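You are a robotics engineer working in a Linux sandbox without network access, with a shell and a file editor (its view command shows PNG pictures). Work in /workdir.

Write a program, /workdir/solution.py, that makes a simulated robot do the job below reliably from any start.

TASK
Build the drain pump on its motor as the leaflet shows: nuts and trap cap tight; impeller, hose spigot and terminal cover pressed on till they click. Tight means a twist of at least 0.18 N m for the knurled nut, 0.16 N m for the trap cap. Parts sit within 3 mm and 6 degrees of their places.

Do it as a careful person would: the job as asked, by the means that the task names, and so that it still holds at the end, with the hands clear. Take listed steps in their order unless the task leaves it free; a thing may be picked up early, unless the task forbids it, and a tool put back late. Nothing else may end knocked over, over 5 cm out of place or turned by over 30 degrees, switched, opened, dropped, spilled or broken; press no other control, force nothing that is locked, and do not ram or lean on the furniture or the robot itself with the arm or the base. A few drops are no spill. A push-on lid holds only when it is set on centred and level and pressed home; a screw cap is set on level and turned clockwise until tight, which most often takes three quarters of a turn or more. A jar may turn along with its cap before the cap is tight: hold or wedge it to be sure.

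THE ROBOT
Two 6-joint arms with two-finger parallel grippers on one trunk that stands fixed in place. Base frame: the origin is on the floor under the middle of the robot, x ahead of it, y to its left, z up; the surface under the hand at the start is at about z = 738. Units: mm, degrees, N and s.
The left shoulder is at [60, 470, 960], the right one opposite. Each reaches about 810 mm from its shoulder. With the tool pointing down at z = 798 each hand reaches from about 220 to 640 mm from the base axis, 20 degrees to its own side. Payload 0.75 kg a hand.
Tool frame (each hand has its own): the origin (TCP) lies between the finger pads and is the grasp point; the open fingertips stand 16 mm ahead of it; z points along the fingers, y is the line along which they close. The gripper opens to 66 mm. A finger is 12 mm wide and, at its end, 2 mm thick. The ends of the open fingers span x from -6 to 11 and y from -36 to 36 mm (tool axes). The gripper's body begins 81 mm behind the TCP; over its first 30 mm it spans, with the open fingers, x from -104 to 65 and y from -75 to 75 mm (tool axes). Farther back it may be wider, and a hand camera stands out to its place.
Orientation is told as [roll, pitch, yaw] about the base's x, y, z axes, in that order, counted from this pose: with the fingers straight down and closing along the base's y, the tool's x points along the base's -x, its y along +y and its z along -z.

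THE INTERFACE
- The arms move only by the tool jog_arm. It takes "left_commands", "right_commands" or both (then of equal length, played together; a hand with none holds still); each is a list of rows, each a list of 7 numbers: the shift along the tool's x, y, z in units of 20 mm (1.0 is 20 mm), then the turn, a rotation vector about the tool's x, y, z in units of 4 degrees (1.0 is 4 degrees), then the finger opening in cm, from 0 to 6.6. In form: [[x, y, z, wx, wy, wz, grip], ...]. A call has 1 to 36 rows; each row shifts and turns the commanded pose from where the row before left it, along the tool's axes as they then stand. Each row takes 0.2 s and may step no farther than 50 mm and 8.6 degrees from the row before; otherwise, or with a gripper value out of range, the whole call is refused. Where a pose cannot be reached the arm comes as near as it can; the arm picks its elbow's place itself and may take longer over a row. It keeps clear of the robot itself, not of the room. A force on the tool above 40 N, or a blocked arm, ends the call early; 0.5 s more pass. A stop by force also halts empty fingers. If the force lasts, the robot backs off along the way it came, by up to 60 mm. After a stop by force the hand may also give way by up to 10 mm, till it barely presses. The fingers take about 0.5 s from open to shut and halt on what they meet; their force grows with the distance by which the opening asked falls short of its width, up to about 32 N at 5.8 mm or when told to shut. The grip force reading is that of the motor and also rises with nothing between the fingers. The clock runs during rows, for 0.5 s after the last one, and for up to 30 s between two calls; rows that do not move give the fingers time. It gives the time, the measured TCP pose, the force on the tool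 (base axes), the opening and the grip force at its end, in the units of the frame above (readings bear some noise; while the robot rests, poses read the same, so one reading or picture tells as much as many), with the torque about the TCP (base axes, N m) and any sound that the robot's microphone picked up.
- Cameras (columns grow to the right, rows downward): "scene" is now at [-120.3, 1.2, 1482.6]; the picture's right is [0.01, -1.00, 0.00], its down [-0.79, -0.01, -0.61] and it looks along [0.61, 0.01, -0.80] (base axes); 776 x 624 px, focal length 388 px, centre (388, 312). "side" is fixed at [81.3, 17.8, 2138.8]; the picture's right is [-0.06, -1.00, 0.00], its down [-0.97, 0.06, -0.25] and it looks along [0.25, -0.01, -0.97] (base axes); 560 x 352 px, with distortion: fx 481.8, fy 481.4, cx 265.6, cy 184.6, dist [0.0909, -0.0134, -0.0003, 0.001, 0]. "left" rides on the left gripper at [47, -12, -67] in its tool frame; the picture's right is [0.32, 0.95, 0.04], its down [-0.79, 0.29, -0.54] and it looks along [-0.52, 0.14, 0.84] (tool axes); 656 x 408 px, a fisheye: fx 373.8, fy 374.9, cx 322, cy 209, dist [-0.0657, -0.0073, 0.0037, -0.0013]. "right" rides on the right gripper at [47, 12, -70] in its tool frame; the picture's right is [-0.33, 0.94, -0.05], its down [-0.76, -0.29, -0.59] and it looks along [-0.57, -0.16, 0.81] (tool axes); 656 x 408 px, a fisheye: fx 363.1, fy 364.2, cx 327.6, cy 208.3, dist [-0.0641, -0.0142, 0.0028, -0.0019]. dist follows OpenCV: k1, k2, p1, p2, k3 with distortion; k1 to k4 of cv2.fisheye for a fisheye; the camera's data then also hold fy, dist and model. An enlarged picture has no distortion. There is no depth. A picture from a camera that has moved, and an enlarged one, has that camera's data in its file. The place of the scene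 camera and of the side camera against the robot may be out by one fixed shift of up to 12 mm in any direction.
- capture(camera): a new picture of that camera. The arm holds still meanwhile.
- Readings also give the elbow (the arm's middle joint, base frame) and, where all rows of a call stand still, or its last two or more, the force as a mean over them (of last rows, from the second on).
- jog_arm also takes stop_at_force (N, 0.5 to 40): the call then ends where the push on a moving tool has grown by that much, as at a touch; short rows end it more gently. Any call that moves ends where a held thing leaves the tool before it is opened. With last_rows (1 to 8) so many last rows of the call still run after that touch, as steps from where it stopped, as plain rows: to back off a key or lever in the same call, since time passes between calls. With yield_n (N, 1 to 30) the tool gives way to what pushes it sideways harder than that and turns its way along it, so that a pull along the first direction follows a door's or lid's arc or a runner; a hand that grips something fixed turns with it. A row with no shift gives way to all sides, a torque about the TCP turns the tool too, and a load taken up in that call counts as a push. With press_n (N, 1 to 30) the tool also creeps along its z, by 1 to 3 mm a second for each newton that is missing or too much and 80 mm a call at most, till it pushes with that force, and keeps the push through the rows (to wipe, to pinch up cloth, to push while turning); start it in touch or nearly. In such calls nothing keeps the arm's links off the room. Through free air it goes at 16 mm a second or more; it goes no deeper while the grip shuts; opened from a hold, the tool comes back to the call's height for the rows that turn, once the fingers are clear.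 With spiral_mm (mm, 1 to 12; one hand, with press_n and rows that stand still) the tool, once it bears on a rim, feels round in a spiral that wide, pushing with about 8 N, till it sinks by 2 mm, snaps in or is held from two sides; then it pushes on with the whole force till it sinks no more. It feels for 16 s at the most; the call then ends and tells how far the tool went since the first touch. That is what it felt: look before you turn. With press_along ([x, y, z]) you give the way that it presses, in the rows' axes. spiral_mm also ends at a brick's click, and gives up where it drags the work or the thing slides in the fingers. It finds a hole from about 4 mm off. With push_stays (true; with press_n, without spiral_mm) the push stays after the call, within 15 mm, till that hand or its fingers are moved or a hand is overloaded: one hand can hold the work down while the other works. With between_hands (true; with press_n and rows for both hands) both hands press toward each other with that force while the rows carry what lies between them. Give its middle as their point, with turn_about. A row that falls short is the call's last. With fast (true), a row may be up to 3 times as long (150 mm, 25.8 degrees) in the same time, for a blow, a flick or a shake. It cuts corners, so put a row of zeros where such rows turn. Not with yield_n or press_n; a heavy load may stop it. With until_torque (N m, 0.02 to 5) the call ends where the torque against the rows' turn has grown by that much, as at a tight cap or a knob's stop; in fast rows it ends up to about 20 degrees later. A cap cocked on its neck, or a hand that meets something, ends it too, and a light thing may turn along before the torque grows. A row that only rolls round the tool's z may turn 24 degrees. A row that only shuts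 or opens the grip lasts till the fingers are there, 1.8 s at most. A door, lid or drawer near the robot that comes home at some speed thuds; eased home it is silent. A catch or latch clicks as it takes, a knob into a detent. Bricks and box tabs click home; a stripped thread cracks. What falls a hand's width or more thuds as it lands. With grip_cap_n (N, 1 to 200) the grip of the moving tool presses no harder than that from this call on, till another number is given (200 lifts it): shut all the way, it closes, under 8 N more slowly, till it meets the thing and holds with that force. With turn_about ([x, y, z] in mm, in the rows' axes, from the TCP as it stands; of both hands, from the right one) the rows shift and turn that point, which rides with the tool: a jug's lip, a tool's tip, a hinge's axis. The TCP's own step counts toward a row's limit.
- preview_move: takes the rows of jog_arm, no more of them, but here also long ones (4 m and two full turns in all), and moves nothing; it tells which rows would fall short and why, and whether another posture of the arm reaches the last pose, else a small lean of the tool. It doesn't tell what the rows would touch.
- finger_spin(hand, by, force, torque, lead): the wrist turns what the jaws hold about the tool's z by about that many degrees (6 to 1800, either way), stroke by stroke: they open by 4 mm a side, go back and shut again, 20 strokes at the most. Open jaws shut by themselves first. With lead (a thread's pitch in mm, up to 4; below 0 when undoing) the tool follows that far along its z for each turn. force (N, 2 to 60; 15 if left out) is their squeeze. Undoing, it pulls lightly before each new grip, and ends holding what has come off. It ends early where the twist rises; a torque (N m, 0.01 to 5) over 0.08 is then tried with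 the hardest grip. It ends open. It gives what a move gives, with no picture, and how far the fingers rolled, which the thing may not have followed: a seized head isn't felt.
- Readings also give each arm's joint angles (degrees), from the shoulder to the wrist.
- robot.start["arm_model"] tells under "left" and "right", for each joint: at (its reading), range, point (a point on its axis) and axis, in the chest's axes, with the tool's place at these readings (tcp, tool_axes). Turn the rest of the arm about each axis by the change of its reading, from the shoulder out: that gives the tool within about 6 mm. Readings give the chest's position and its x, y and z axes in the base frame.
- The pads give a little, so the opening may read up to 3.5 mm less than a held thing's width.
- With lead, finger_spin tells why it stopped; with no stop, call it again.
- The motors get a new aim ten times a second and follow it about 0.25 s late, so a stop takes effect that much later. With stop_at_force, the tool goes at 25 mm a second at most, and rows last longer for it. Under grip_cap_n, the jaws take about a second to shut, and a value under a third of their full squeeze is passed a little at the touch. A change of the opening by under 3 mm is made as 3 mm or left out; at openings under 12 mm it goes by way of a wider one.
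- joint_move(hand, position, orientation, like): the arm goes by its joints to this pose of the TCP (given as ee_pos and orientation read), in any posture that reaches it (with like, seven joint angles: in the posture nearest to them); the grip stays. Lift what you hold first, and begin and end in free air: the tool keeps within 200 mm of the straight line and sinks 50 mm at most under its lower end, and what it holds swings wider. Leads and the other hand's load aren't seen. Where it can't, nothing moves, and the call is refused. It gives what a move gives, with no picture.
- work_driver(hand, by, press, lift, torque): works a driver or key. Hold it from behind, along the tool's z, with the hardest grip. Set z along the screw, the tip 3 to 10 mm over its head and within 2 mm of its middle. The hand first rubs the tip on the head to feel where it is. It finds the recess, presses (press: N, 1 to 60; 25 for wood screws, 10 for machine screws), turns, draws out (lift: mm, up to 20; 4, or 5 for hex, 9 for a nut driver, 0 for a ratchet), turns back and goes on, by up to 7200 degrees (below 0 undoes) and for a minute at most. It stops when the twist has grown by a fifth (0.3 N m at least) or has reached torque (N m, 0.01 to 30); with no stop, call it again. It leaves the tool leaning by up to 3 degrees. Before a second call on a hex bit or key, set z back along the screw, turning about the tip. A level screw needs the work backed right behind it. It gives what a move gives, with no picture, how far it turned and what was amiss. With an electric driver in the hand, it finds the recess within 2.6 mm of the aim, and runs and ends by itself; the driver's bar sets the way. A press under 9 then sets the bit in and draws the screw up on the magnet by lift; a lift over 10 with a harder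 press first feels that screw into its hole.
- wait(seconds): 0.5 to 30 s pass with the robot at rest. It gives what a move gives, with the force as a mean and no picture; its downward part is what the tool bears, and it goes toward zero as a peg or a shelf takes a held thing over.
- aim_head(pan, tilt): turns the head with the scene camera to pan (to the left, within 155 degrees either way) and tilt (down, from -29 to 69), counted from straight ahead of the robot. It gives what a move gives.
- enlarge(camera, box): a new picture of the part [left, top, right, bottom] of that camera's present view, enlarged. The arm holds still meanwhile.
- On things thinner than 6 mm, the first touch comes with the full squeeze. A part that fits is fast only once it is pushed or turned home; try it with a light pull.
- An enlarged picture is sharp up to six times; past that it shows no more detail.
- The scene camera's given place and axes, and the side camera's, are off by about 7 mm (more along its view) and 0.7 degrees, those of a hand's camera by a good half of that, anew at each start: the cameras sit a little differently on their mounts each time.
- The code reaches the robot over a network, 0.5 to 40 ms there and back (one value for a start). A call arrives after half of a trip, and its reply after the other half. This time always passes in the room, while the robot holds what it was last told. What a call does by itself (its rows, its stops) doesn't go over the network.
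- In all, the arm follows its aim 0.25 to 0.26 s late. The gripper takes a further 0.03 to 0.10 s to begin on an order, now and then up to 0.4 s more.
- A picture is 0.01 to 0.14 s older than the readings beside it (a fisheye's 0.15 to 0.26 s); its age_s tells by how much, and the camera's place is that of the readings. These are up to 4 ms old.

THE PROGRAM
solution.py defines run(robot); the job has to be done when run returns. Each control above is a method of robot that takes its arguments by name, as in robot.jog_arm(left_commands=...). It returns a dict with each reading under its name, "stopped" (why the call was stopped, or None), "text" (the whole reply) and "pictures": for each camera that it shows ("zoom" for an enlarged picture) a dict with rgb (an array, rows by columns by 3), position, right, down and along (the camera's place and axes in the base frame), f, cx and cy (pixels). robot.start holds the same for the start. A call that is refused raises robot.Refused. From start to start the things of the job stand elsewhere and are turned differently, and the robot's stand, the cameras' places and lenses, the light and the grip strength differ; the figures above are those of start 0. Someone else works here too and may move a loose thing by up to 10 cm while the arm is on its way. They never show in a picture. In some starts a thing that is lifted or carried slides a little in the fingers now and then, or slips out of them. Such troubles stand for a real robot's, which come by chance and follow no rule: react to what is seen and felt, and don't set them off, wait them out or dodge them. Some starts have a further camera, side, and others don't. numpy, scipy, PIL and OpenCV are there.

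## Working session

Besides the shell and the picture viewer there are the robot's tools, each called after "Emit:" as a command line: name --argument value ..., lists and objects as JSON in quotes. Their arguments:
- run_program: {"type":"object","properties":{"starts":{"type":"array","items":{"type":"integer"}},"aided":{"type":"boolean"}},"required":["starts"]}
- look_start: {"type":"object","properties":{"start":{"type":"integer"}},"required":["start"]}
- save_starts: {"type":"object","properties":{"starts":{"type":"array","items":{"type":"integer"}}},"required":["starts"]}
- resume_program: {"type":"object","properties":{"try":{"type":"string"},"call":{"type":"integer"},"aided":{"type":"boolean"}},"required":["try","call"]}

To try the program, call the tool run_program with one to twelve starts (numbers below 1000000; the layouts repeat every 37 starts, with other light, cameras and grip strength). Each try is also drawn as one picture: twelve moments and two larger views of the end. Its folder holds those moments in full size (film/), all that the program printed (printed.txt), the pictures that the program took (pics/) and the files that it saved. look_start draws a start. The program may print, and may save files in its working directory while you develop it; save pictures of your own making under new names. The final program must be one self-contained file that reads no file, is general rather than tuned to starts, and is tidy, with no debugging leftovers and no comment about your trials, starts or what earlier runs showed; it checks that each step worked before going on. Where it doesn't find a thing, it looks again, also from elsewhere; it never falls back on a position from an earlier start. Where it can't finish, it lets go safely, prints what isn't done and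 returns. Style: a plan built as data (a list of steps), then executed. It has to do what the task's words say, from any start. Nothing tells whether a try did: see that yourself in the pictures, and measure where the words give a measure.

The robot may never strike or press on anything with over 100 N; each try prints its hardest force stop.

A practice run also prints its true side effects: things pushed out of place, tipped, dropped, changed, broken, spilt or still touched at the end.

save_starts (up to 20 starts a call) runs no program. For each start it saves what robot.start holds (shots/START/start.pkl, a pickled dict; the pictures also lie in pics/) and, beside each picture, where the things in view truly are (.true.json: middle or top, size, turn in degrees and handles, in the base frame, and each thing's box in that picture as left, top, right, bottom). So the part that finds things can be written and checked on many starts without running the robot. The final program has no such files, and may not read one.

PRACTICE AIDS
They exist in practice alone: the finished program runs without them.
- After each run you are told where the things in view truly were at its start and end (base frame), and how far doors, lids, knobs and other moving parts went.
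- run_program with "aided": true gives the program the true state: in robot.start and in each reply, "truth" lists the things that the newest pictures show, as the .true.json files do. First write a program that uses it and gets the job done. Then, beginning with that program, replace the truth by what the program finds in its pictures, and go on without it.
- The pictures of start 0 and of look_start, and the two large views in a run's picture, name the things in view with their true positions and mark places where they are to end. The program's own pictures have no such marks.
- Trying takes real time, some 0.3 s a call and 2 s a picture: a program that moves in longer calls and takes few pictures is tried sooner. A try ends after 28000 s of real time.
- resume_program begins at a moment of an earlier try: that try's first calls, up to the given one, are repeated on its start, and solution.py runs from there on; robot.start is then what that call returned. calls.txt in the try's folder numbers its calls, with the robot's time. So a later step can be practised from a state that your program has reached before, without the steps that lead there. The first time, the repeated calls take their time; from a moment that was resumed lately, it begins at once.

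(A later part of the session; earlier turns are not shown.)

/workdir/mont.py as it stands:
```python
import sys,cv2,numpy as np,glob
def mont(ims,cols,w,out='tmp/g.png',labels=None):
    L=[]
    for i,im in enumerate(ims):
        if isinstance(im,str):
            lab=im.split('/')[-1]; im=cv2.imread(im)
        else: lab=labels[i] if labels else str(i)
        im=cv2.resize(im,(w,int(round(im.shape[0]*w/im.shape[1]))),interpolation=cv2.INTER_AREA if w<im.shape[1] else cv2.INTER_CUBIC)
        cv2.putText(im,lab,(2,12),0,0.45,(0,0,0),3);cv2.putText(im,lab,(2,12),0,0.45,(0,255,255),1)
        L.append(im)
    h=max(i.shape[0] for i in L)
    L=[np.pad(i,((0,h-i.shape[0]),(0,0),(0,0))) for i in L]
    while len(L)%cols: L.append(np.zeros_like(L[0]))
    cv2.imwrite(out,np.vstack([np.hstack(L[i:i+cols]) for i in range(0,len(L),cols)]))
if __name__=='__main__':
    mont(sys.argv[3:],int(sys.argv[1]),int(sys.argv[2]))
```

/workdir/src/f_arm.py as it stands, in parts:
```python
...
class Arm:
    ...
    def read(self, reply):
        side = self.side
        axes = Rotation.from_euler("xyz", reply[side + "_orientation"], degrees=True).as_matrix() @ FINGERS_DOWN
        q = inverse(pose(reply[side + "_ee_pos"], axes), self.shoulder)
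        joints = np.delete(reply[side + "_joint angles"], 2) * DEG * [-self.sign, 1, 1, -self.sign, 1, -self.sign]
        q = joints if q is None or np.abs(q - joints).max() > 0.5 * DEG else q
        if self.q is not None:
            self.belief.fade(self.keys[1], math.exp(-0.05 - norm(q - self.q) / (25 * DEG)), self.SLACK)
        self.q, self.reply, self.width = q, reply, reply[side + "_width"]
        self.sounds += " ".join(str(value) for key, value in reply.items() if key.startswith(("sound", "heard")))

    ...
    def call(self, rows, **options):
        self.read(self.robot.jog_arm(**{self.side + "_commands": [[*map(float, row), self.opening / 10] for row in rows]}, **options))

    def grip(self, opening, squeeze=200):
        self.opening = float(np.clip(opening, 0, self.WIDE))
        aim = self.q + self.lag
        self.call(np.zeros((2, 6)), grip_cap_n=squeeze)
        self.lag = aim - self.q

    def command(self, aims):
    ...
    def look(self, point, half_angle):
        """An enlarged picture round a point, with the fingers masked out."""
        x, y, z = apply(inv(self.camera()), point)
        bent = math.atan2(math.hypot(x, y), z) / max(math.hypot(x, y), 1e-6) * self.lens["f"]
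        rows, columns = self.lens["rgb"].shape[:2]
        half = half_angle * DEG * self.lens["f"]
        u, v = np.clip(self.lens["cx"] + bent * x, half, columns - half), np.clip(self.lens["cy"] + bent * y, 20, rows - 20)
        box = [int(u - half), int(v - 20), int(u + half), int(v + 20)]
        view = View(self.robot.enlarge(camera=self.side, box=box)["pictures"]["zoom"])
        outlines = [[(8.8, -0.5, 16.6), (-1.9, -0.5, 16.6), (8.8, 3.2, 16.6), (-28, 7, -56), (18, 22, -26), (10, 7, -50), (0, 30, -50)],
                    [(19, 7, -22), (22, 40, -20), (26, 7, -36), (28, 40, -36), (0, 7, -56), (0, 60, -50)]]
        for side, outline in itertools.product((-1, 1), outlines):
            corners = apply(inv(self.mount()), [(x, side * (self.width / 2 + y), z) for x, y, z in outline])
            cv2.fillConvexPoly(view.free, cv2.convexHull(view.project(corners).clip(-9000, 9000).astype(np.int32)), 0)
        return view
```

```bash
        stops, efforts = [], []
        for postures in ([np.eye(3)], [rot(Z * yaw * DEG) @ rot(Y * 90 * DEG) for yaw in (45, 135, 225, 315)]):
            for spot, axes in itertools.product(spots, postures):
                where = self.resting(thing, spot, axes)
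                stops.append((where, self.holds(kind, where, kind.waist, CARRY_LEANS, obstacles, YAWS if axes[2, 2] > 0.9 else (0, 180))))
                efforts.append(remaining(where))
            for _ in range(3):
                onward = {}
                for (where, holds), rest in zip(stops, efforts):
                    for hold, effort in holds.items():
                        if effort + rest < onward.get(hold, (math.inf,))[0]:
                            onward[hold] = effort + rest, where
                totals = {hold: effort for hold, (effort, _) in onward.items()}
                efforts = [min([rest] + [8 + match[0] for match in self.matches(holds, totals)]) for (_, holds), rest in zip(stops, efforts)]
            ways = self.matches(picks, totals)
            if ways:
                _, pick, place = min(ways, key=lambda way: way[0])
                return pick, onward[place][1], place
        raise Trouble(f"no way to move the {kind.name}")

    def way(self, arm, target, load=None):
        """Joint readings up, across at a clear height and down to the target."""
        start, obstacles = arm.pose(), self.bench.obstacles(load)
        tree = cKDTree(obstacles)
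        carried = apply(inv(start), load.cloud()[::3]) if load else np.array([PINCH])
        for height in self.bench.top + np.arange(70, 400, 30):
            up, over = arm.raised(start, height), arm.raised(target, height)
            rise, first, fall = arm.line(start, up), arm.line(over, over)[0], arm.line(over, target, 25.0)
            count = int(max(norm((over - up)[:3, 3]) / 36, np.abs(first - rise[-1]).max() / (7 * DEG))) + 1
            across = [rise[-1] + (first - rise[-1]) * i / count for i in range(count + 1)]
            if all(hand_room(apply(inv(tool), obstacles), arm.WIDE) > 24 and tree.query(apply(tool, carried), distance_upper_bound=26)[0].min() > 26
                   and apply(tool, carried)[:, 2].min() > self.bench.top + 35 for tool in map(arm.pose, across)):
                break
        return rise + across + fall
E
sed -i 's/^from scipy.spatial.transform/from scipy.spatial import cKDTree\nfrom scipy.spatial.transform/' src/a_geom.py
cat > src/i_job.py <<'E'


# ---------------------------------------------------------------- the job

# seat: where the part's foot ends up in the motor's frame; entry: the foot's height as it meets its mate
Step = namedtuple("Step", "part seat entry finish torque", defaults=(0,))
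PLAN = [
    Step("magnet rotor", (0, 0, 12), 46, "drop"),
    Step("shaft seal", (0, 0, 45), 67, "push"),
    Step("impeller", (0, 0, 64), 76, "click"),
    Step("gasket ring", (0, 0, 54), 57, "drop"),
    Step("housing", (0, 0, 54), 79, "push"),
    *[Step("knurled nut", (*stud, 102), 115, "screw", 0.18) for stud in STUDS],
    Step("check valve", (*OUTLET, 88), 108, "drop"),
    Step("hose spigot", (*OUTLET, 92), 108, "click"),
    Step("coin strainer", (0, 0, 96.4), 130, "drop"),
    Step("trap cap", (0, 0, 118), 130, "screw", 0.16),
    Step("terminal cover", (0, -72.2, 45.7), 52, "click"),
]


class Job:
    def __init__(self, robot):
        self.robot, self.belief = robot, Belief()
        self.bench = Bench(self.belief)
        self.arms = [Arm(robot, self.belief, side) for side in ("left", "right")]
        self.planner, self.parked, self.motor = Planner(self.bench, self.arms), set(), None

    # ---- moving about

    def load(self, arm):
        return next((thing for thing in self.bench.things if thing.parent is arm), None)

    def park(self, arm):
        if arm not in self.parked:
            arm.follow(self.planner.way(arm, pose((280, 500 * arm.sign, 1060), FINGERS_DOWN), self.load(arm)))
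            self.parked.add(arm)

    def travel(self, arm, target):
        for other in self.arms:
            if other is not arm:
                self.park(other)
        self.parked.discard(arm)
        arm.follow(self.planner.way(arm, target, self.load(arm)))

    def look_at(self, arm, thing, margin=14):
        model = thing.kind.model
        size = math.hypot(model.radius, model.height / 2) + margin
        return arm.look(thing.middle(), np.clip(math.atan(size / norm(thing.middle() - arm.camera()[:3, 3])) / DEG, 17, 33))

    def calibrate(self, arm):
        """Learns the arm's errors from pictures of its fingers and of the motor."""
        for yaw, back, height, lean in ((0, 110, 210, 10), (-65, 90, 200, 10), (-140, 40, 210, 20), (0, 160, 190, 28), (65, 90, 230, 15), (140, 40, 210, 20)):
            place = self.motor.pose()[:3, 3]
            out = heading(place - arm.shoulder)
            axes = rot(-toward(out + 90 * DEG) * lean * DEG) @ rot(Z * (out + yaw * DEG)) @ FINGERS_DOWN
            self.travel(arm, arm.raised(pose(place - back * toward(out), axes), place[2] + height))
            if yaw == 0:
                self.see_fingers(arm)
            self.bench.see(arm, self.look_at(arm, self.motor), self.motor)

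    def see_fingers(self, arm):
        view, fingers = arm.look(apply(arm.pose(), PINCH), 33), finger_edges(arm.width)
        view.free[:] = 1
        fit = view.find(fingers, inv(arm.mount()), spread_about(arm.mount(), 4, 0.3))
        log("fingers", fit.support, untwist(arm.mount() @ fit.pose))  # dev
        if fit.support > 0.6:
            self.belief.update(lambda: inv(arm.mount()), arm.keys[2:], fit, 45)

    # ---- taking and setting down

    def pick(self, thing, hold):
        arm, kind, grasp = hold.arm, thing.kind, self.planner.grasp(hold)
        width = self.planner.width(kind, hold)
        log("pick", kind.name, arm.side, hold[1:])  # dev
        above = Z * max(28.0, thing.cloud()[:, 2].max() + 14 - apply(thing.pose() @ grasp, 16 * Z)[2])
        self.travel(arm, arm.raised(shifted(thing.pose() @ grasp, above + 8 * Z), 0))
        arm.grip(width + 30)
        if not self.bench.see(arm, self.look_at(arm, thing), thing):
            raise Trouble(f"the {kind.name} is not where it was")
        target = thing.pose() @ grasp
        near = apply(inv(target), self.bench.obstacles(thing))
        arm.opening = next((min(width + gap, arm.WIDE) for gap in (18, 12) if hand_room(near, width + gap) > 4), min(width + 8, arm.WIDE))
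        arm.settle(shifted(target, above - 8 * Z), 1.0)
        arm.move(target, 6.0)
        log("  at", untwist(inv(target) @ arm.pose())[:3])  # dev
        arm.grip(width - 2.5 if kind.model is GASKET else 0, kind.squeeze)
        log("  width", arm.width, width, arm.reply[arm.side + "_finger_force"])  # dev
        if abs(arm.width - width + 1) > 5:
            arm.grip(width + 16)
            arm.lift(40)
            raise Trouble(f"the fingers did not close on the {kind.name}")
        held = inv(arm.pose()) @ thing.pose()
        held[1, 3] -= apply(held, apply(grasp, PINCH))[1]
        thing.put(arm, arm.pose() @ held, (1.2, 0.5, 1.2), (1.5, 3, 1.5))
        arm.lift(25)

    def check_load(self, arm, view=None):
        thing = self.load(arm)
        thing.loosen((0.8, 0.2, 0.8), (0.5, 2, 0.5))
        if not self.bench.see(arm, view or self.look_at(arm, thing, 8), thing):
            raise Trouble(f"the {thing.kind.name} is not in the hand as it was")
        log("  held", (inv(arm.pose()) @ thing.pose())[:3, 3], (inv(arm.pose()) @ thing.pose())[:3, 2] / DEG)  # dev

    def tool_for(self, arm, goal, near):
        """The tool pose, close to `near`, that brings the held part to the goal."""
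        thing = self.load(arm)
        held = inv(arm.pose()) @ thing.pose()
        r = (inv(goal) @ near @ held)[:3, :3]
        spin = math.atan2(r[1, 0] - r[0, 1], r[0, 0] + r[1, 1])
        if thing.kind.period:
            spin -= wrap(spin, thing.kind.period * DEG)
        return goal @ upright((0, 0, 0), spin) @ inv(held)

    def hop(self, thing, remaining, keep_out=None):
        """Moves a part to a better place on the table."""
        pick, goal, place = self.planner.first_hop(thing, remaining, keep_out)
        log("hop", thing.kind.name, thing.middle(), goal[:3, 3], goal[:3, 2], place[1:])  # dev
        arm, near = pick.arm, goal @ self.planner.grasp(place)
        goal = goal @ upright((0, 0, 0), (place.yaw - pick.yaw) * DEG)
        self.pick(thing, pick)
        self.travel(arm, shifted(near, 22 * Z))
        self.check_load(arm)
        target = self.tool_for(arm, goal, near)
        arm.settle(shifted(target, 7 * Z), 1.5)
        arm.move(shifted(target, -1.5 * Z), 2.5)
        where = thing.pose()
        where = turned(where, turn_between(where[:3, 2], goal[:3, 2]), thing.middle())
        arm.relax()
        arm.grip(arm.width + 16)
        self.bench.rest(thing, shifted(where, Z * (goal[2, 3] - where[2, 3])), 2.5, 4)
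        arm.lift(thing.cloud()[:, 2].max() - arm.pose()[2, 3] + 30)

    def seat_holds(self, step, motor_pose=None):
        kind = KINDS[step.part]
        seat = self.seat(step)
        obstacles = self.bench.obstacles(*[thing for thing in self.bench.things if thing.parent is self.bench and thing is not self.motor])
        obstacles = obstacles[(np.hypot(*(obstacles - seat[:3, 3])[:, :2].T) > 34) & (obstacles[:, 2] > seat[2, 3] + kind.pinch[0])]
        return self.planner.holds(kind, seat, kind.pinch, (0, 12, 20, -12, -20) if kind.model is COVER else (0,), obstacles)

    def seat(self, step, height=None):
        x, y, z = step.seat
        return self.motor.pose() @ pose(self.bench.scale * np.array([x, y, z if height is None else height]))

    def fetch(self, step):
        """Takes a part for this step in a hold that suits its seat. Gives that hold."""
        kind, goals = KINDS[step.part], self.seat_holds(step)
        if not goals:
            raise Trouble(f"the seat of the {kind.name} is out of reach")

        def ways(thing, where, free=False):
            picks = self.planner.holds(kind, where, kind.pinch, {hold.lean for hold in goals}, self.bench.obstacles(thing), YAWS if free else None)
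            return self.planner.matches(picks, goals, 0 if free else kind.period)

        for _ in range(6):
            loose = [thing for thing in self.bench.things if thing.kind is kind and thing.parent is self.bench]
            if not loose:
                raise Trouble(f"no {kind.name} in sight")
            direct = [(*way, thing) for thing in loose for way in ways(thing, thing.pose())]
            if direct:
                _, pick, place, thing = min(direct, key=lambda way: way[0])
                self.pick(thing, pick)
                return place
            thing = min(loose, key=lambda thing: min(norm(thing.middle() - hold.arm.shoulder) for hold in goals))
            self.hop(thing, lambda where: min([math.inf] + [way[0] for way in ways(thing, where, True)]))
        raise Trouble(f"the {kind.name} could not be brought within reach")

    # ---- fitting

    def see_pump(self, arm, view):
        self.motor.loosen((0.7, 0.7, 0), (0, 0, 0.4))
        if not self.bench.see(arm, view, self.motor):
            raise Trouble("the motor is not where it was")

    def offer(self, step, hold):
        """Lines the held part up just over its mate."""
        arm, scale = hold.arm, self.bench.scale
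        near = self.seat(step) @ self.planner.grasp(hold)
        clear = step.entry + {"magnet rotor": 20, "shaft seal": 20, "gasket ring": 40}.get(step.part, 16)
        self.travel(arm, arm.raised(shifted(near, Z * ((clear - step.seat[2]) * scale + 6)), 0))
        for height, within in ((clear, 1.0), (step.entry + 4, 0.5)):
            view = arm.look(self.seat(step, step.entry)[:3, 3], 33)
            self.check_load(arm, view)
            self.see_pump(arm, view)
            foot = (inv(arm.pose()) @ self.load(arm).pose())[:3, 3]
            if height < clear:
                arm.move(self.tool_for(arm, self.seat(step, height), near), 5.0)
            arm.settle(self.tool_for(arm, self.seat(step, height), near), within, foot)

    def gap(self, step, thing):
        """Where a part is against its seat."""
        return apply(inv(self.seat(step)), thing.pose()[:3, 3])
E
cat > build.py <<'E'
import sys,glob,os,re
names=sys.argv[1]
code=''.join(open(f).read() for f in sorted(glob.glob('/workdir/src/*.py')) if names in('all','final') or os.path.basename(f)[0] in names)
if names=='final': code=''.join(l for l in code.splitlines(True) if not l.rstrip().endswith('# dev'))
for f in sys.argv[2:]: code+='\n\n'+(open(f).read() if f.endswith('.py') else f+'\n')
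open('/workdir/solution.py','w').write(code); compile(code,'solution.py','exec')
E
cat > devtail.py <<'E'
import pickle,time,io,os,sys,types,traceback
np.set_printoptions(precision=2,suppress=True,linewidth=200)
DEV=types.SimpleNamespace(n=0,t=0,pic=0,file=None,truth=None,job=None)
def log(*a):
    if DEV.file is None: DEV.file=open('log.txt','w')
    print('%d %.0f'%(DEV.n,DEV.t),*[round(float(x),2) if isinstance(x,(float,np.floating)) else x for x in a],file=DEV.file,flush=True)
def show(view,thing,fit,others,seen,before):
    if not hasattr(view,'im'):
        DEV.pic+=1; view.no=DEV.pic; view.im=(255*(view.rgb[:,:,::-1]/255.)**.65).astype(np.uint8).copy()
        cv2.drawContours(view.im,cv2.findContours(1-view.free,cv2.RETR_LIST,cv2.CHAIN_APPROX_SIMPLE)[0],-1,(160,80,0),1)
    for p in view.samples(thing.kind.model,fit.pose,others,9)[0]: cv2.circle(view.im,(int(p[0]*16),int(p[1]*16)),14,(0,255,0) if seen else (0,0,255),-1,cv2.LINE_AA,4)
    os.makedirs('v',exist_ok=True); cv2.imwrite('v/%03d.jpg'%view.no,view.im)
    log('  see',view.no,thing.kind.name,'ok' if seen else 'NO',fit.support,fit.count,(untwist(inv(before)@fit.pose)*[1,1,1,57.3,57.3,57.3]).round(1))
class Spy:
    def __init__(s,r): s.r=r; s.start=r.start; s.Refused=r.Refused
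    def __getattr__(s,k):
        def f(**kw):
            o=getattr(s.r,k)(**kw); DEV.n+=1; DEV.t=o.get('t',DEV.t); DEV.truth=o.get('truth') or DEV.truth
            odd={k:v for k,v in o.items() if v and not k.startswith(('left_','right_','chest','head')) and k not in('t','text','pictures','truth')}
            if odd: log('   !',k,odd)
            if k=='finger_spin': log('   !',o['text'][:400].split('\nt:')[0])
            return o
        return f
SHARED={**{('kind',k):v for k,v in KINDS.items()},**{('model',k):v.model for k,v in KINDS.items()}}
def checkpoint(job,name):
    class P(pickle.Pickler):
        def persistent_id(s,o):
            if isinstance(o,Spy): return 'robot'
            if isinstance(o,type) and globals().get(o.__name__) is o: return ('class',o.__name__)
            if isinstance(o,(Kind,Model)): return next(k for k,v in SHARED.items() if v is o)
    os.makedirs('cp',exist_ok=True)
    with open('cp/%s.pkl'%name,'wb') as f: P(f).dump((DEV.n,DEV.pic,job))
    log('CHECKPOINT',name,'call',DEV.n)
def restore(robot,path):
    class U(pickle.Unpickler):
        def persistent_load(s,k): return robot if k=='robot' else globals()[k[1]] if k[0]=='class' else SHARED[k]
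    DEV.n,DEV.pic,job=U(open(path,'rb')).load(); return job
NAMES={'pump motor':'motor','pump housing':'housing'}
def truth_report(job,*names):
    T=job.robot.capture(camera='scene').get('truth')
    if not T: return
    m=[t for t in T if t['name']=='pump motor']
    if not m: return
    m=m[0]; s=m['size'][1]/185; M=upright([*m['centre'][:2],m['foot_top_z'][0]],m['yaw']*DEG)@pose([0,12.5*s,0])
    for t in T:
        c=apply(inv(M),t['centre'])/s
        if NAMES.get(t['name'],t['name']) in names and norm(c[:2])<140: log('  TRUTH',t['name'],c.round(1),'foot',((np.array(t.get('foot_top_z',[t.get('top_z')]))-M[2,3])/s).round(1),'tilt',t.get('tilt'),'yaw',t.get('yaw'),'motor',m['centre'],m['yaw'])
def survey_truth(job):
    b=job.bench; T=job.robot.capture(camera='scene')['truth']; m=[t for t in T if t['name']=='pump motor'][0]; s=m['size'][1]/185
    job.belief.reset('bench',[s,m['foot_top_z'][0]],[.004,1.5]); b.things=[]
    for t in T:
        n=NAMES.get(t['name'],t['name'])
        if n not in KINDS: continue
        th=Thing(KINDS[n],b); W=upright([*t['centre'][:2],b.top],t.get('yaw',0)*DEG)
        if n=='motor': W=W@pose([0,12.5*s,0]); job.motor=th
        if n=='housing': W=W@pose([-5.8*s,-12.8*s,0])
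        if n=='hose spigot': W=upright([*t['centre'][:2],b.top+16.5*s],SPIG*DEG)@pose([0,0,0],rot(Y*90*DEG))@pose([0,0,-26*s])
        b.rest(th,W,1.5,1 if n=='motor' else 3); b.things.append(th)
E
cat > exp3.py <<'E'
SPIG=50
def run(robot):
    robot=Spy(robot); job=Job(robot)
    for a in job.arms: job.park(a)
    survey_truth(job)
    for a in job.arms: job.calibrate(a)
    log(job.belief['bench'])
    for i,step in enumerate(PLAN[:5]):
        checkpoint(job,i)
        hold=job.fetch(step); arm=hold.arm; th=job.load(arm)
        job.offer(step,hold); checkpoint(job,'o%d'%i)
        log('gap',job.gap(step,th))
        arm.move(job.tool_for(arm,job.seat(step),arm.pose()),2.0); log('gap',job.gap(step,th))
        for F in (3,6)+((12,20,28) if step.finish=='click' else ()):
            arm.follow([arm.q]*2,-Z*F); log('F',F,job.gap(step,th),arm.reply[arm.side+'_wrist_force'])
        arm.relax(); log('relaxed',job.gap(step,th))
        v=job.look_at(arm,th,25); job.check_load(arm,v); log('gap',job.gap(step,th))
        arm.grip(arm.width+8); th.put(job.motor,th.pose(),(.5,.5,2),(2,2,1)); arm.lift(35); arm.grip(66)
        v=job.look_at(arm,th,45); job.see_pump(arm,v); job.bench.see(arm,v,th); log('gap',job.gap(step,th))
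        truth_report(job,step.part)
E
python build.py all devtail.py exp3.py
```

```text
(no output)
```

Emit:
run_program --starts '[17,2]' --aided true

```text
start 17: the program crashed; ended at 93 s after 49 calls; force stops 0; side effects: dp rotor is still touched; picture: runs/013_start17/film.png
truly, at the start (base frame, mm): pump motor middle [297.0, 35.0, 808.0], turned 173.0 degrees; magnet rotor middle [524.0, 354.0, 782.0], turned 84.0 degrees; shaft seal middle [433.0, -96.0, 757.0]; gasket ring middle [337.0, 461.0, 753.0]; pump housing middle [409.0, 236.0, 788.0], turned -98.0 degrees; check valve middle [440.0, -11.0, 763.0], turned -73.0 degrees; coin strainer middle [252.0, -145.0, 770.0], turned 173.0 degrees; impeller middle [424.0, -330.0, 761.0], turned -103.0 degrees; knurled nut middle [307.0, 361.0, 758.0], turned -4.0 degrees; knurled nut middle [246.0, 462.0, 758.0], turned 44.0 degrees; knurled nut middle [231.0, -268.0, 758.0], turned 77.0 degrees; hose spigot middle [439.0, -212.0, 766.0], turned -125.0 degrees; trap cap middle [537.0, -256.0, 764.0], turned 62.0 degrees; terminal cover middle [559.0, -148.0, 760.0], turned -122.0 degrees; rotor block middle [285.0, 219.0, 780.0], turned 94.0 degrees
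truly, at the end (base frame, mm): pump motor middle [297.0, 35.0, 808.0], turned 173.0 degrees; magnet rotor middle [295.0, 23.0, 845.0], turned 129.0 degrees; shaft seal middle [433.0, -96.0, 757.0]; gasket ring middle [337.0, 461.0, 753.0]; pump housing middle [409.0, 236.0, 788.0], turned -98.0 degrees; check valve middle [440.0, -11.0, 763.0], turned -73.0 degrees; coin strainer middle [252.0, -145.0, 770.0], turned 173.0 degrees; impeller middle [424.0, -330.0, 761.0], turned -103.0 degrees; knurled nut middle [307.0, 361.0, 758.0], turned -4.0 degrees; knurled nut middle [246.0, 462.0, 758.0], turned 44.0 degrees; knurled nut middle [231.0, -268.0, 758.0], turned 77.0 degrees; hose spigot middle [439.0, -212.0, 766.0], turned -125.0 degrees; trap cap middle [537.0, -256.0, 764.0], turned 62.0 degrees; terminal cover middle [559.0, -148.0, 760.0], turned -122.0 degrees; rotor block middle [285.0, 219.0, 780.0], turned 94.0 degrees; leaflet middle [716.0, 52.0, 892.0], turned -87.0 degrees
Traceback (most recent call last):
  File "solution.py", line 1145, in run
    job.offer(step,hold); checkpoint(job,'o%d'%i)
    ~~~~~~~~~^^^^^^^^^^^
  File "solution.py", line 1064, in offer
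    self.see_pump(arm, view)
    ~~~~~~~~~~~~~^^^^^^^^^^^
  File "solution.py", line 1053, in see_pump
    raise Trouble("the motor is not where it was")
<run_path>.Trouble: the motor is not where it was

start 2: the program crashed; ended at 151 s after 80 calls; force stops 0; side effects: dp rotor is still touched; picture: runs/013_start2/film.png
truly, at the start (base frame, mm): pump motor middle [366.0, -43.0, 806.0], turned 87.0 degrees; magnet rotor middle [317.0, 391.0, 778.0], turned 15.0 degrees; shaft seal middle [345.0, -280.0, 752.0]; gasket ring middle [475.0, 308.0, 747.0]; pump housing middle [489.0, 125.0, 785.0], turned 82.0 degrees; check valve middle [366.0, 96.0, 758.0], turned -90.0 degrees; coin strainer middle [572.0, -119.0, 765.0], turned -45.0 degrees; impeller middle [342.0, -441.0, 755.0], turned 41.0 degrees; knurled nut middle [451.0, 443.0, 752.0], turned 34.0 degrees; knurled nut middle [403.0, 191.0, 752.0], turned 102.0 degrees; knurled nut middle [231.0, -289.0, 752.0], turned -34.0 degrees; hose spigot middle [244.0, -339.0, 761.0], turned -176.0 degrees; trap cap middle [558.0, -414.0, 759.0], turned 13.0 degrees; terminal cover middle [417.0, -258.0, 754.0], turned 31.0 degrees; rotor block middle [331.0, 216.0, 754.0], turned -129.0 degrees
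truly, at the end (base frame, mm): pump motor middle [366.0, -43.0, 806.0], turned 87.0 degrees; magnet rotor middle [351.0, -44.0, 853.0], turned -109.0 degrees; shaft seal middle [345.0, -280.0, 752.0]; gasket ring middle [475.0, 308.0, 747.0]; pump housing middle [489.0, 125.0, 785.0], turned 82.0 degrees; check valve middle [366.0, 96.0, 758.0], turned -90.0 degrees; coin strainer middle [572.0, -119.0, 765.0], turned -45.0 degrees; impeller middle [342.0, -441.0, 755.0], turned 41.0 degrees; knurled nut middle [451.0, 443.0, 752.0], turned 34.0 degrees; knurled nut middle [403.0, 191.0, 752.0], turned 102.0 degrees; knurled nut middle [231.0, -289.0, 752.0], turned -34.0 degrees; hose spigot middle [244.0, -339.0, 761.0], turned -176.0 degrees; trap cap middle [558.0, -414.0, 759.0], turned 13.0 degrees; terminal cover middle [417.0, -258.0, 754.0], turned 31.0 degrees; rotor block middle [331.0, 216.0, 754.0], turned -129.0 degrees; leaflet middle [739.0, -133.0, 867.0], turned -95.0 degrees
Traceback (most recent call last):
  File "solution.py", line 1145, in run
    job.offer(step,hold); checkpoint(job,'o%d'%i)
    ~~~~~~~~~^^^^^^^^^^^
  File "solution.py", line 1064, in offer
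    self.see_pump(arm, view)
    ~~~~~~~~~~~~~^^^^^^^^^^^
  File "solution.py", line 1053, in see_pump
    raise Trouble("the motor is not where it was")
<run_path>.Trouble: the motor is not where it was
```

```bash
cd /workdir && cat runs/013_start17/log.txt; tail -n 30 runs/013_start2/log.txt
```

```text
1 2    ! jog_arm {"left joints allow a turn about the tool's z of": [160.0, -180.0]}
2 6    ! jog_arm {"right joints allow a turn about the tool's z of": [180.0, -160.0]}
4 10    ! jog_arm {"left joints allow a turn about the tool's z of": [170.0, -170.0]}
5 10 fingers 0.94 [ 5.69 -2.34 -0.81  0.    0.    0.  ]
6 10   see 1 motor ok 0.74 1367 [-1.6  6.5 -0.6 -1.   2.4 -5.1]
7 14    ! jog_arm {"left joints allow a turn about the tool's z of": [100.0, -240.0]}
8 14   see 2 motor ok 0.76 1211 [-0.2 -1.4  0.   0.  -0.1 -0.1]
9 17    ! jog_arm {"left joints allow a turn about the tool's z of": [30.0, -320.0]}
10 17   see 3 motor ok 0.79 1037 [-0.5  0.5  0.3  0.3 -0.1 -0.2]
11 23    ! jog_arm {"left joints allow a turn about the tool's z of": [170.0, -180.0]}
12 23 fingers 0.95 [-0.03  0.02 -0.02  0.    0.    0.  ]
13 23   see 4 motor ok 0.74 1333 [-0.4 -1.7 -0.7 -0.1  0.   0.2]
14 26    ! jog_arm {"left joints allow a turn about the tool's z of": [230.0, -110.0]}
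15 26   see 5 motor ok 0.74 1098 [ 0.3 -0.7  0.  -0.2 -0.1  0. ]
16 30    ! jog_arm {"left joints allow a turn about the tool's z of": [310.0, -30.0]}
17 30   see 6 motor ok 0.74 1069 [-0.6 -0.5 -0.8 -0.   0.1  0.1]
18 36    ! jog_arm {"left joints allow a turn about the tool's z of": [160.0, -180.0]}
19 40    ! jog_arm {"right joints allow a turn about the tool's z of": [170.0, -170.0]}
20 40 fingers 0.87 [ 3.37 -2.17 -2.87  0.01 -0.   -0.01]
21 40   see 7 motor ok 0.66 1067 [-1.  -1.7 -2.9  0.3  1.3  1. ]
22 43    ! jog_arm {"right joints allow a turn about the tool's z of": [110.0, -240.0]}
23 43   see 8 motor ok 0.73 810 [-0.9 -0.4  0.3 -0.1  0.1 -0. ]
24 47    ! jog_arm {"right joints allow a turn about the tool's z of": [30.0, -310.0]}
25 47   see 9 motor ok 0.71 970 [-1.6  1.  -0.4  0.1  0.2 -0. ]
26 52    ! jog_arm {"right joints allow a turn about the tool's z of": [170.0, -170.0]}
27 52 fingers 0.86 [-0.05 -0.02  0.03  0.   -0.    0.  ]
28 52   see 10 motor ok 0.65 1136 [-1.2  0.   0.7 -0.1  0.1  0.1]
29 55    ! jog_arm {"right joints allow a turn about the tool's z of": [240.0, -110.0]}
30 55   see 11 motor ok 0.68 1097 [ 0.8  0.6 -0.2  0.3 -0.3  0.1]
31 59    ! jog_arm {"right joints allow a turn about the tool's z of": [310.0, -30.0]}
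32 59   see 12 motor ok 0.74 981 [-0.3  0.2  0.2  0.1 -0.1 -0.1]
32 59 [  1.03 748.76]
32 59 CHECKPOINT 0 call 32
32 59 pick magnet rotor left (0, 225, (50, 13))
33 67    ! jog_arm {"right joints allow a turn about the tool's z of": [190.0, -150.0]}
34 68    ! jog_arm {"right joints allow a turn about the tool's z of": [180.0, -160.0]}
35 72    ! jog_arm {"left joints allow a turn about the tool's z of": [130.0, -210.0]}
36 73    ! jog_arm {"left joints allow a turn about the tool's z of": [130.0, -210.0]}
37 73   see 13 magnet rotor ok 0.66 418 [ 0.8  3.  -0.6  0.1 -0.1  0.1]
38 75    ! jog_arm {"left joints allow a turn about the tool's z of": [130.0, -210.0]}
39 76    ! jog_arm {"left joints allow a turn about the tool's z of": [130.0, -210.0]}
40 78    ! jog_arm {"left joints allow a turn about the tool's z of": [130.0, -210.0]}
40 78   settle 3 [-0.19  0.06 -0.77]
41 80    ! jog_arm {"left joints allow a turn about the tool's z of": [130.0, -210.0]}
41 80   at [ 0.3  -0.28 -1.27]
42 81    ! jog_arm {"left joints allow a turn about the tool's z of": [130.0, -210.0]}
42 81   width 12.1 13.36 19.5
43 82    ! jog_arm {"left joints allow a turn about the tool's z of": [130.0, -210.0]}
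44 88    ! jog_arm {"left joints allow a turn about the tool's z of": [220.0, -120.0]}
45 88   see 14 magnet rotor ok 0.61 160 [-0.1 -0.4 -0.4  0.1 -0.4  0. ]
45 88   held [-1.21  0.31 59.78] [ -0.44  -0.27 -57.29]
45 88   see 14 motor ok 0.73 1094 [ 0.4 -0.4 -3.   0.   0.2 -0. ]
46 90    ! jog_arm {"left joints allow a turn about the tool's z of": [220.0, -120.0]}
47 91    ! jog_arm {"left joints allow a turn about the tool's z of": [220.0, -120.0]}
48 93    ! jog_arm {"left joints allow a turn about the tool's z of": [220.0, -120.0]}
48 93   settle 3 [-0.6   0.42 -1.13]
49 93   see 15 magnet rotor ok 0.6 163 [-0.   0.2  0.5 -0.1  0.2  0. ]
49 93   held [-1.16  0.21 59.49] [ -0.28  -0.22 -57.29]
49 93   see 15 motor NO 0.7 1028 [ 0.7  0.7  3.8  0.2 -0.1 -0.2]
60 119   at [0.73 0.88 0.7 ]
61 120    ! jog_arm {"right joints allow a turn about the tool's z of": [220.0, -120.0]}
61 120   width 20.6 21.6 19.8
62 122    ! jog_arm {"right joints allow a turn about the tool's z of": [220.0, -120.0]}
63 126    ! jog_arm {"right joints allow a turn about the tool's z of": [290.0, -50.0]}
64 126   see 16 magnet rotor ok 0.7 407 [-1.8  0.1 -0.2 -0.1  0.6 -0. ]
64 126   held [13.01 -0.14 35.13] [-26.41   0.04 -50.85]
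65 128    ! jog_arm {"right joints allow a turn about the tool's z of": [290.0, -50.0]}
66 130    ! jog_arm {"right joints allow a turn about the tool's z of": [290.0, -50.0]}
66 130   settle 2 [1.2  0.08 0.63]
67 131    ! jog_arm {"right joints allow a turn about the tool's z of": [300.0, -50.0]}
68 132    ! jog_arm {"right joints allow a turn about the tool's z of": [300.0, -50.0]}
69 133    ! jog_arm {"right joints allow a turn about the tool's z of": [300.0, -50.0]}
70 135    ! jog_arm {"right joints allow a turn about the tool's z of": [280.0, -60.0]}
70 135 pick magnet rotor right (0, 150, (50, 13))
71 138    ! jog_arm {"right joints allow a turn about the tool's z of": [210.0, -140.0]}
72 140    ! jog_arm {"right joints allow a turn about the tool's z of": [210.0, -140.0]}
73 140   see 17 magnet rotor ok 0.67 433 [2.2 0.9 1.1 0.1 0.2 0. ]
74 142    ! jog_arm {"right joints allow a turn about the tool's z of": [210.0, -140.0]}
75 144    ! jog_arm {"right joints allow a turn about the tool's z of": [210.0, -140.0]}
75 144   settle 2 [-0.34  0.36  0.18]
76 145    ! jog_arm {"right joints allow a turn about the tool's z of": [210.0, -140.0]}
76 145   at [-1.07 -0.48 -0.61]
77 147    ! jog_arm {"right joints allow a turn about the tool's z of": [210.0, -140.0]}
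77 147   width 13.1 14.04 19.2
78 148    ! jog_arm {"right joints allow a turn about the tool's z of": [210.0, -140.0]}
79 151    ! jog_arm {"right joints allow a turn about the tool's z of": [160.0, -190.0]}
80 151   see 18 magnet rotor ok 0.61 174 [ 0.4 -0.6  1.6  0.3  0.5  0. ]
80 151   held [ 0.61  0.28 61.24] [  0.62  -0.02 -57.29]
80 151   see 18 motor NO 0.66 828 [ 2.  -1.  -5.4 -0.1 -0.2 -0.2]
```

```bash
cd /workdir && python - <<'E'
s=open('src/f_arm.py').read()
s=s.replace('''masked out."""
''','''masked out."""
        self.read(self.robot.wait(seconds=0.5))
''')
s=s.replace('''        if self.q is not None:
''','''        if self.q is not None:
            self.lag = self.lag + self.q - q
''')
s=s.replace('''        aim = self.q + self.lag
        self.call(np.zeros((2, 6)), grip_cap_n=squeeze)
        self.lag = aim - self.q
''','''        self.call(np.zeros((2, 6)), grip_cap_n=squeeze)
''')
open('src/f_arm.py','w').write(s)
s=open('devtail.py').read()
s=s.replace("('left_','right_',","('left','right',")
open('devtail.py','w').write(s)
s=open('src/i_job.py').read()
s=s.replace("if yaw == 0:","if back == 110:")
open('src/i_job.py','w').write(s)
E
python build.py all devtail.py exp3.py
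```

```text
(no output)
```

Emit:
run_program --starts '[17]' --aided true

```text
start 17: the program crashed; ended at 164 s after 98 calls; force stops 0; side effects: none; picture: runs/014_start17/film.png
truly, at the start (base frame, mm): pump motor middle [297.0, 35.0, 808.0], turned 173.0 degrees; magnet rotor middle [524.0, 354.0, 782.0], turned 84.0 degrees; shaft seal middle [433.0, -96.0, 757.0]; gasket ring middle [337.0, 461.0, 753.0]; pump housing middle [409.0, 236.0, 788.0], turned -98.0 degrees; check valve middle [440.0, -11.0, 763.0], turned -73.0 degrees; coin strainer middle [252.0, -145.0, 770.0], turned 173.0 degrees; impeller middle [424.0, -330.0, 761.0], turned -103.0 degrees; knurled nut middle [307.0, 361.0, 758.0], turned -4.0 degrees; knurled nut middle [246.0, 462.0, 758.0], turned 44.0 degrees; knurled nut middle [231.0, -268.0, 758.0], turned 77.0 degrees; hose spigot middle [439.0, -212.0, 766.0], turned -125.0 degrees; trap cap middle [537.0, -256.0, 764.0], turned 62.0 degrees; terminal cover middle [559.0, -148.0, 760.0], turned -122.0 degrees; rotor block middle [285.0, 219.0, 780.0], turned 94.0 degrees
truly, at the end (base frame, mm): pump motor middle [297.0, 35.0, 808.0], turned 173.0 degrees; magnet rotor middle [295.0, 21.0, 798.0], turned 128.0 degrees; shaft seal middle [433.0, -95.0, 757.0]; gasket ring middle [337.0, 461.0, 753.0]; pump housing middle [409.0, 236.0, 788.0], turned -98.0 degrees; check valve middle [440.0, -11.0, 763.0], turned -73.0 degrees; coin strainer middle [252.0, -145.0, 770.0], turned 173.0 degrees; impeller middle [424.0, -330.0, 761.0], turned -103.0 degrees; knurled nut middle [307.0, 361.0, 758.0], turned -4.0 degrees; knurled nut middle [246.0, 462.0, 758.0], turned 44.0 degrees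; knurled nut middle [231.0, -268.0, 758.0], turned 77.0 degrees; hose spigot middle [439.0, -212.0, 766.0], turned -125.0 degrees; trap cap middle [537.0, -256.0, 764.0], turned 62.0 degrees; terminal cover middle [559.0, -148.0, 760.0], turned -122.0 degrees; leaflet middle [716.0, 52.0, 892.0], turned -87.0 degrees; rotor block middle [285.0, 219.0, 780.0], turned 94.0 degrees
Traceback (most recent call last):
  File "solution.py", line 1144, in run
    hold=job.fetch(step); arm=hold.arm; th=job.load(arm)
  File "solution.py", line 1042, in fetch
    self.pick(thing, pick)
    ~~~~~~~~~^^^^^^^^^^^^^
  File "solution.py", line 972, in pick
    raise Trouble(f"the fingers did not close on the {kind.name}")
<run_path>.Trouble: the fingers did not close on the shaft seal
```

```bash
cd /workdir && cat runs/014_start17/log.txt
```

```text
6 11 fingers 0.94 [ 5.68 -2.36 -0.8   0.    0.    0.  ]
8 13   see 1 motor ok 0.74 1368 [-1.7  5.  -0.9 -1.1  2.4 -5.1]
11 17   see 2 motor ok 0.76 1186 [-0.3  0.3  0.2  0.2 -0.1  0.1]
14 22   see 3 motor ok 0.8 1035 [-1.1 -1.3  0.2 -0.1 -0.  -0.1]
17 28   see 4 motor ok 0.74 1333 [-1.3 -0.3  0.6 -0.   0.2  0.2]
20 32   see 5 motor ok 0.75 1090 [-0.1  0.2  0.   0.   0.  -0.1]
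23 37   see 6 motor ok 0.75 1072 [ 0.1 -0.2 -0.   0.1 -0.   0. ]
27 48 fingers 0.88 [ 3.38 -2.17 -2.89  0.01 -0.   -0.01]
29 49   see 7 motor ok 0.67 1068 [-0.9 -1.9 -2.5  0.2  1.3  1.1]
32 53   see 8 motor ok 0.72 800 [-1.2 -0.2 -0.  -0.   0.1  0. ]
35 58   see 9 motor ok 0.71 968 [-1.   0.3 -0.4  0.   0.1  0.1]
38 64   see 10 motor ok 0.65 1145 [-1.   0.7 -0.3  0.   0.1 -0.1]
41 68   see 11 motor ok 0.68 1098 [ 0.6  0.4 -0.2  0.2 -0.2  0.1]
44 73   see 12 motor ok 0.72 976 [-0.   0.4 -0.   0.1 -0.1  0.1]
44 73 [  1.03 748.87]
44 73 CHECKPOINT 0 call 44
44 73 pick magnet rotor left (0, 225, (50, 13))
50 88   see 13 magnet rotor ok 0.66 417 [ 0.8  2.4 -0.1  0.   0.   0.1]
53 93   settle 3 [-0.29 -0.04 -0.28]
54 94   at [ 0.23  0.11 -0.24]
55 96   width 12.1 13.35 19.6
59 103   see 14 magnet rotor ok 0.59 174 [ 0.7  0.4 -0.4  0.  -0.3  0. ]
59 103   held [ 0.65  0.19 59.78] [ -0.46  -0.2  -57.29]
59 103   see 14 motor ok 0.73 1094 [ 0.2 -0.3 -0.2  0.   0.1 -0. ]
61 107   settle 2 [-0.72 -0.25 -0.56]
63 108   see 15 magnet rotor ok 0.59 175 [-0.1  0.1  0.5 -0.2  0.2 -0. ]
63 108   held [ 0.65  0.13 59.41] [ -0.21  -0.18 -57.3 ]
63 108   see 15 motor ok 0.7 1078 [-0.2  0.3  0.2  0.   0.  -0. ]
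73 125   settle 8 [-0.47  1.31 -1.47]
73 125 CHECKPOINT o0 call 73
73 125 gap [ 0.96  0.08 41.62]
74 130 gap [0.17 0.89 4.8 ]
75 131 F 3 [0.66 1.03 4.72] [-3.9, 7.9, 7.6]
76 132 F 6 [0.69 0.83 3.82] [-0.2, 1.8, 13.8]
77 132 relaxed [1.76 0.43 3.75]
79 134   see 16 magnet rotor ok 0.58 154 [-0.  -0.4  0.6 -0.3 -0.1  0. ]
79 134   held [ 0.36  0.31 58.83] [ -0.14  -0.41 -57.29]
79 134 gap [0.8  0.58 4.31]
84 138   see 17 motor ok 0.64 1302 [ 0.3 -0.3 -0.  -0.1 -0.1  0. ]
84 138   see 17 magnet rotor ok 0.57 206 [ 1.  -0.6  1.5 -0.3 -0.5  0. ]
84 138 gap [1.02 1.07 5.57]
85 138   TRUTH magnet rotor [ 0.3  1.3 47.7] foot [16.6 79.8] tilt 0 yaw 128.0 motor [297.0, 35.0, 808.0] 173.0
85 138 CHECKPOINT 1 call 85
85 138 pick shaft seal right (0, 60, (14, 33))
90 150   see 18 shaft seal ok 0.58 645 [-0.8 -0.9  2.2  0.   0.6 -0. ]
94 157   settle 4 [-0.79  1.09 -0.04]
95 159   at [ 1.36 -0.17  1.37]
96 161   width 26.2 33.88 5.7
```

```bash
cd /workdir && python mont.py 3 560 runs/014_start17/v/01[578].jpg
```

```text
(no output)
```

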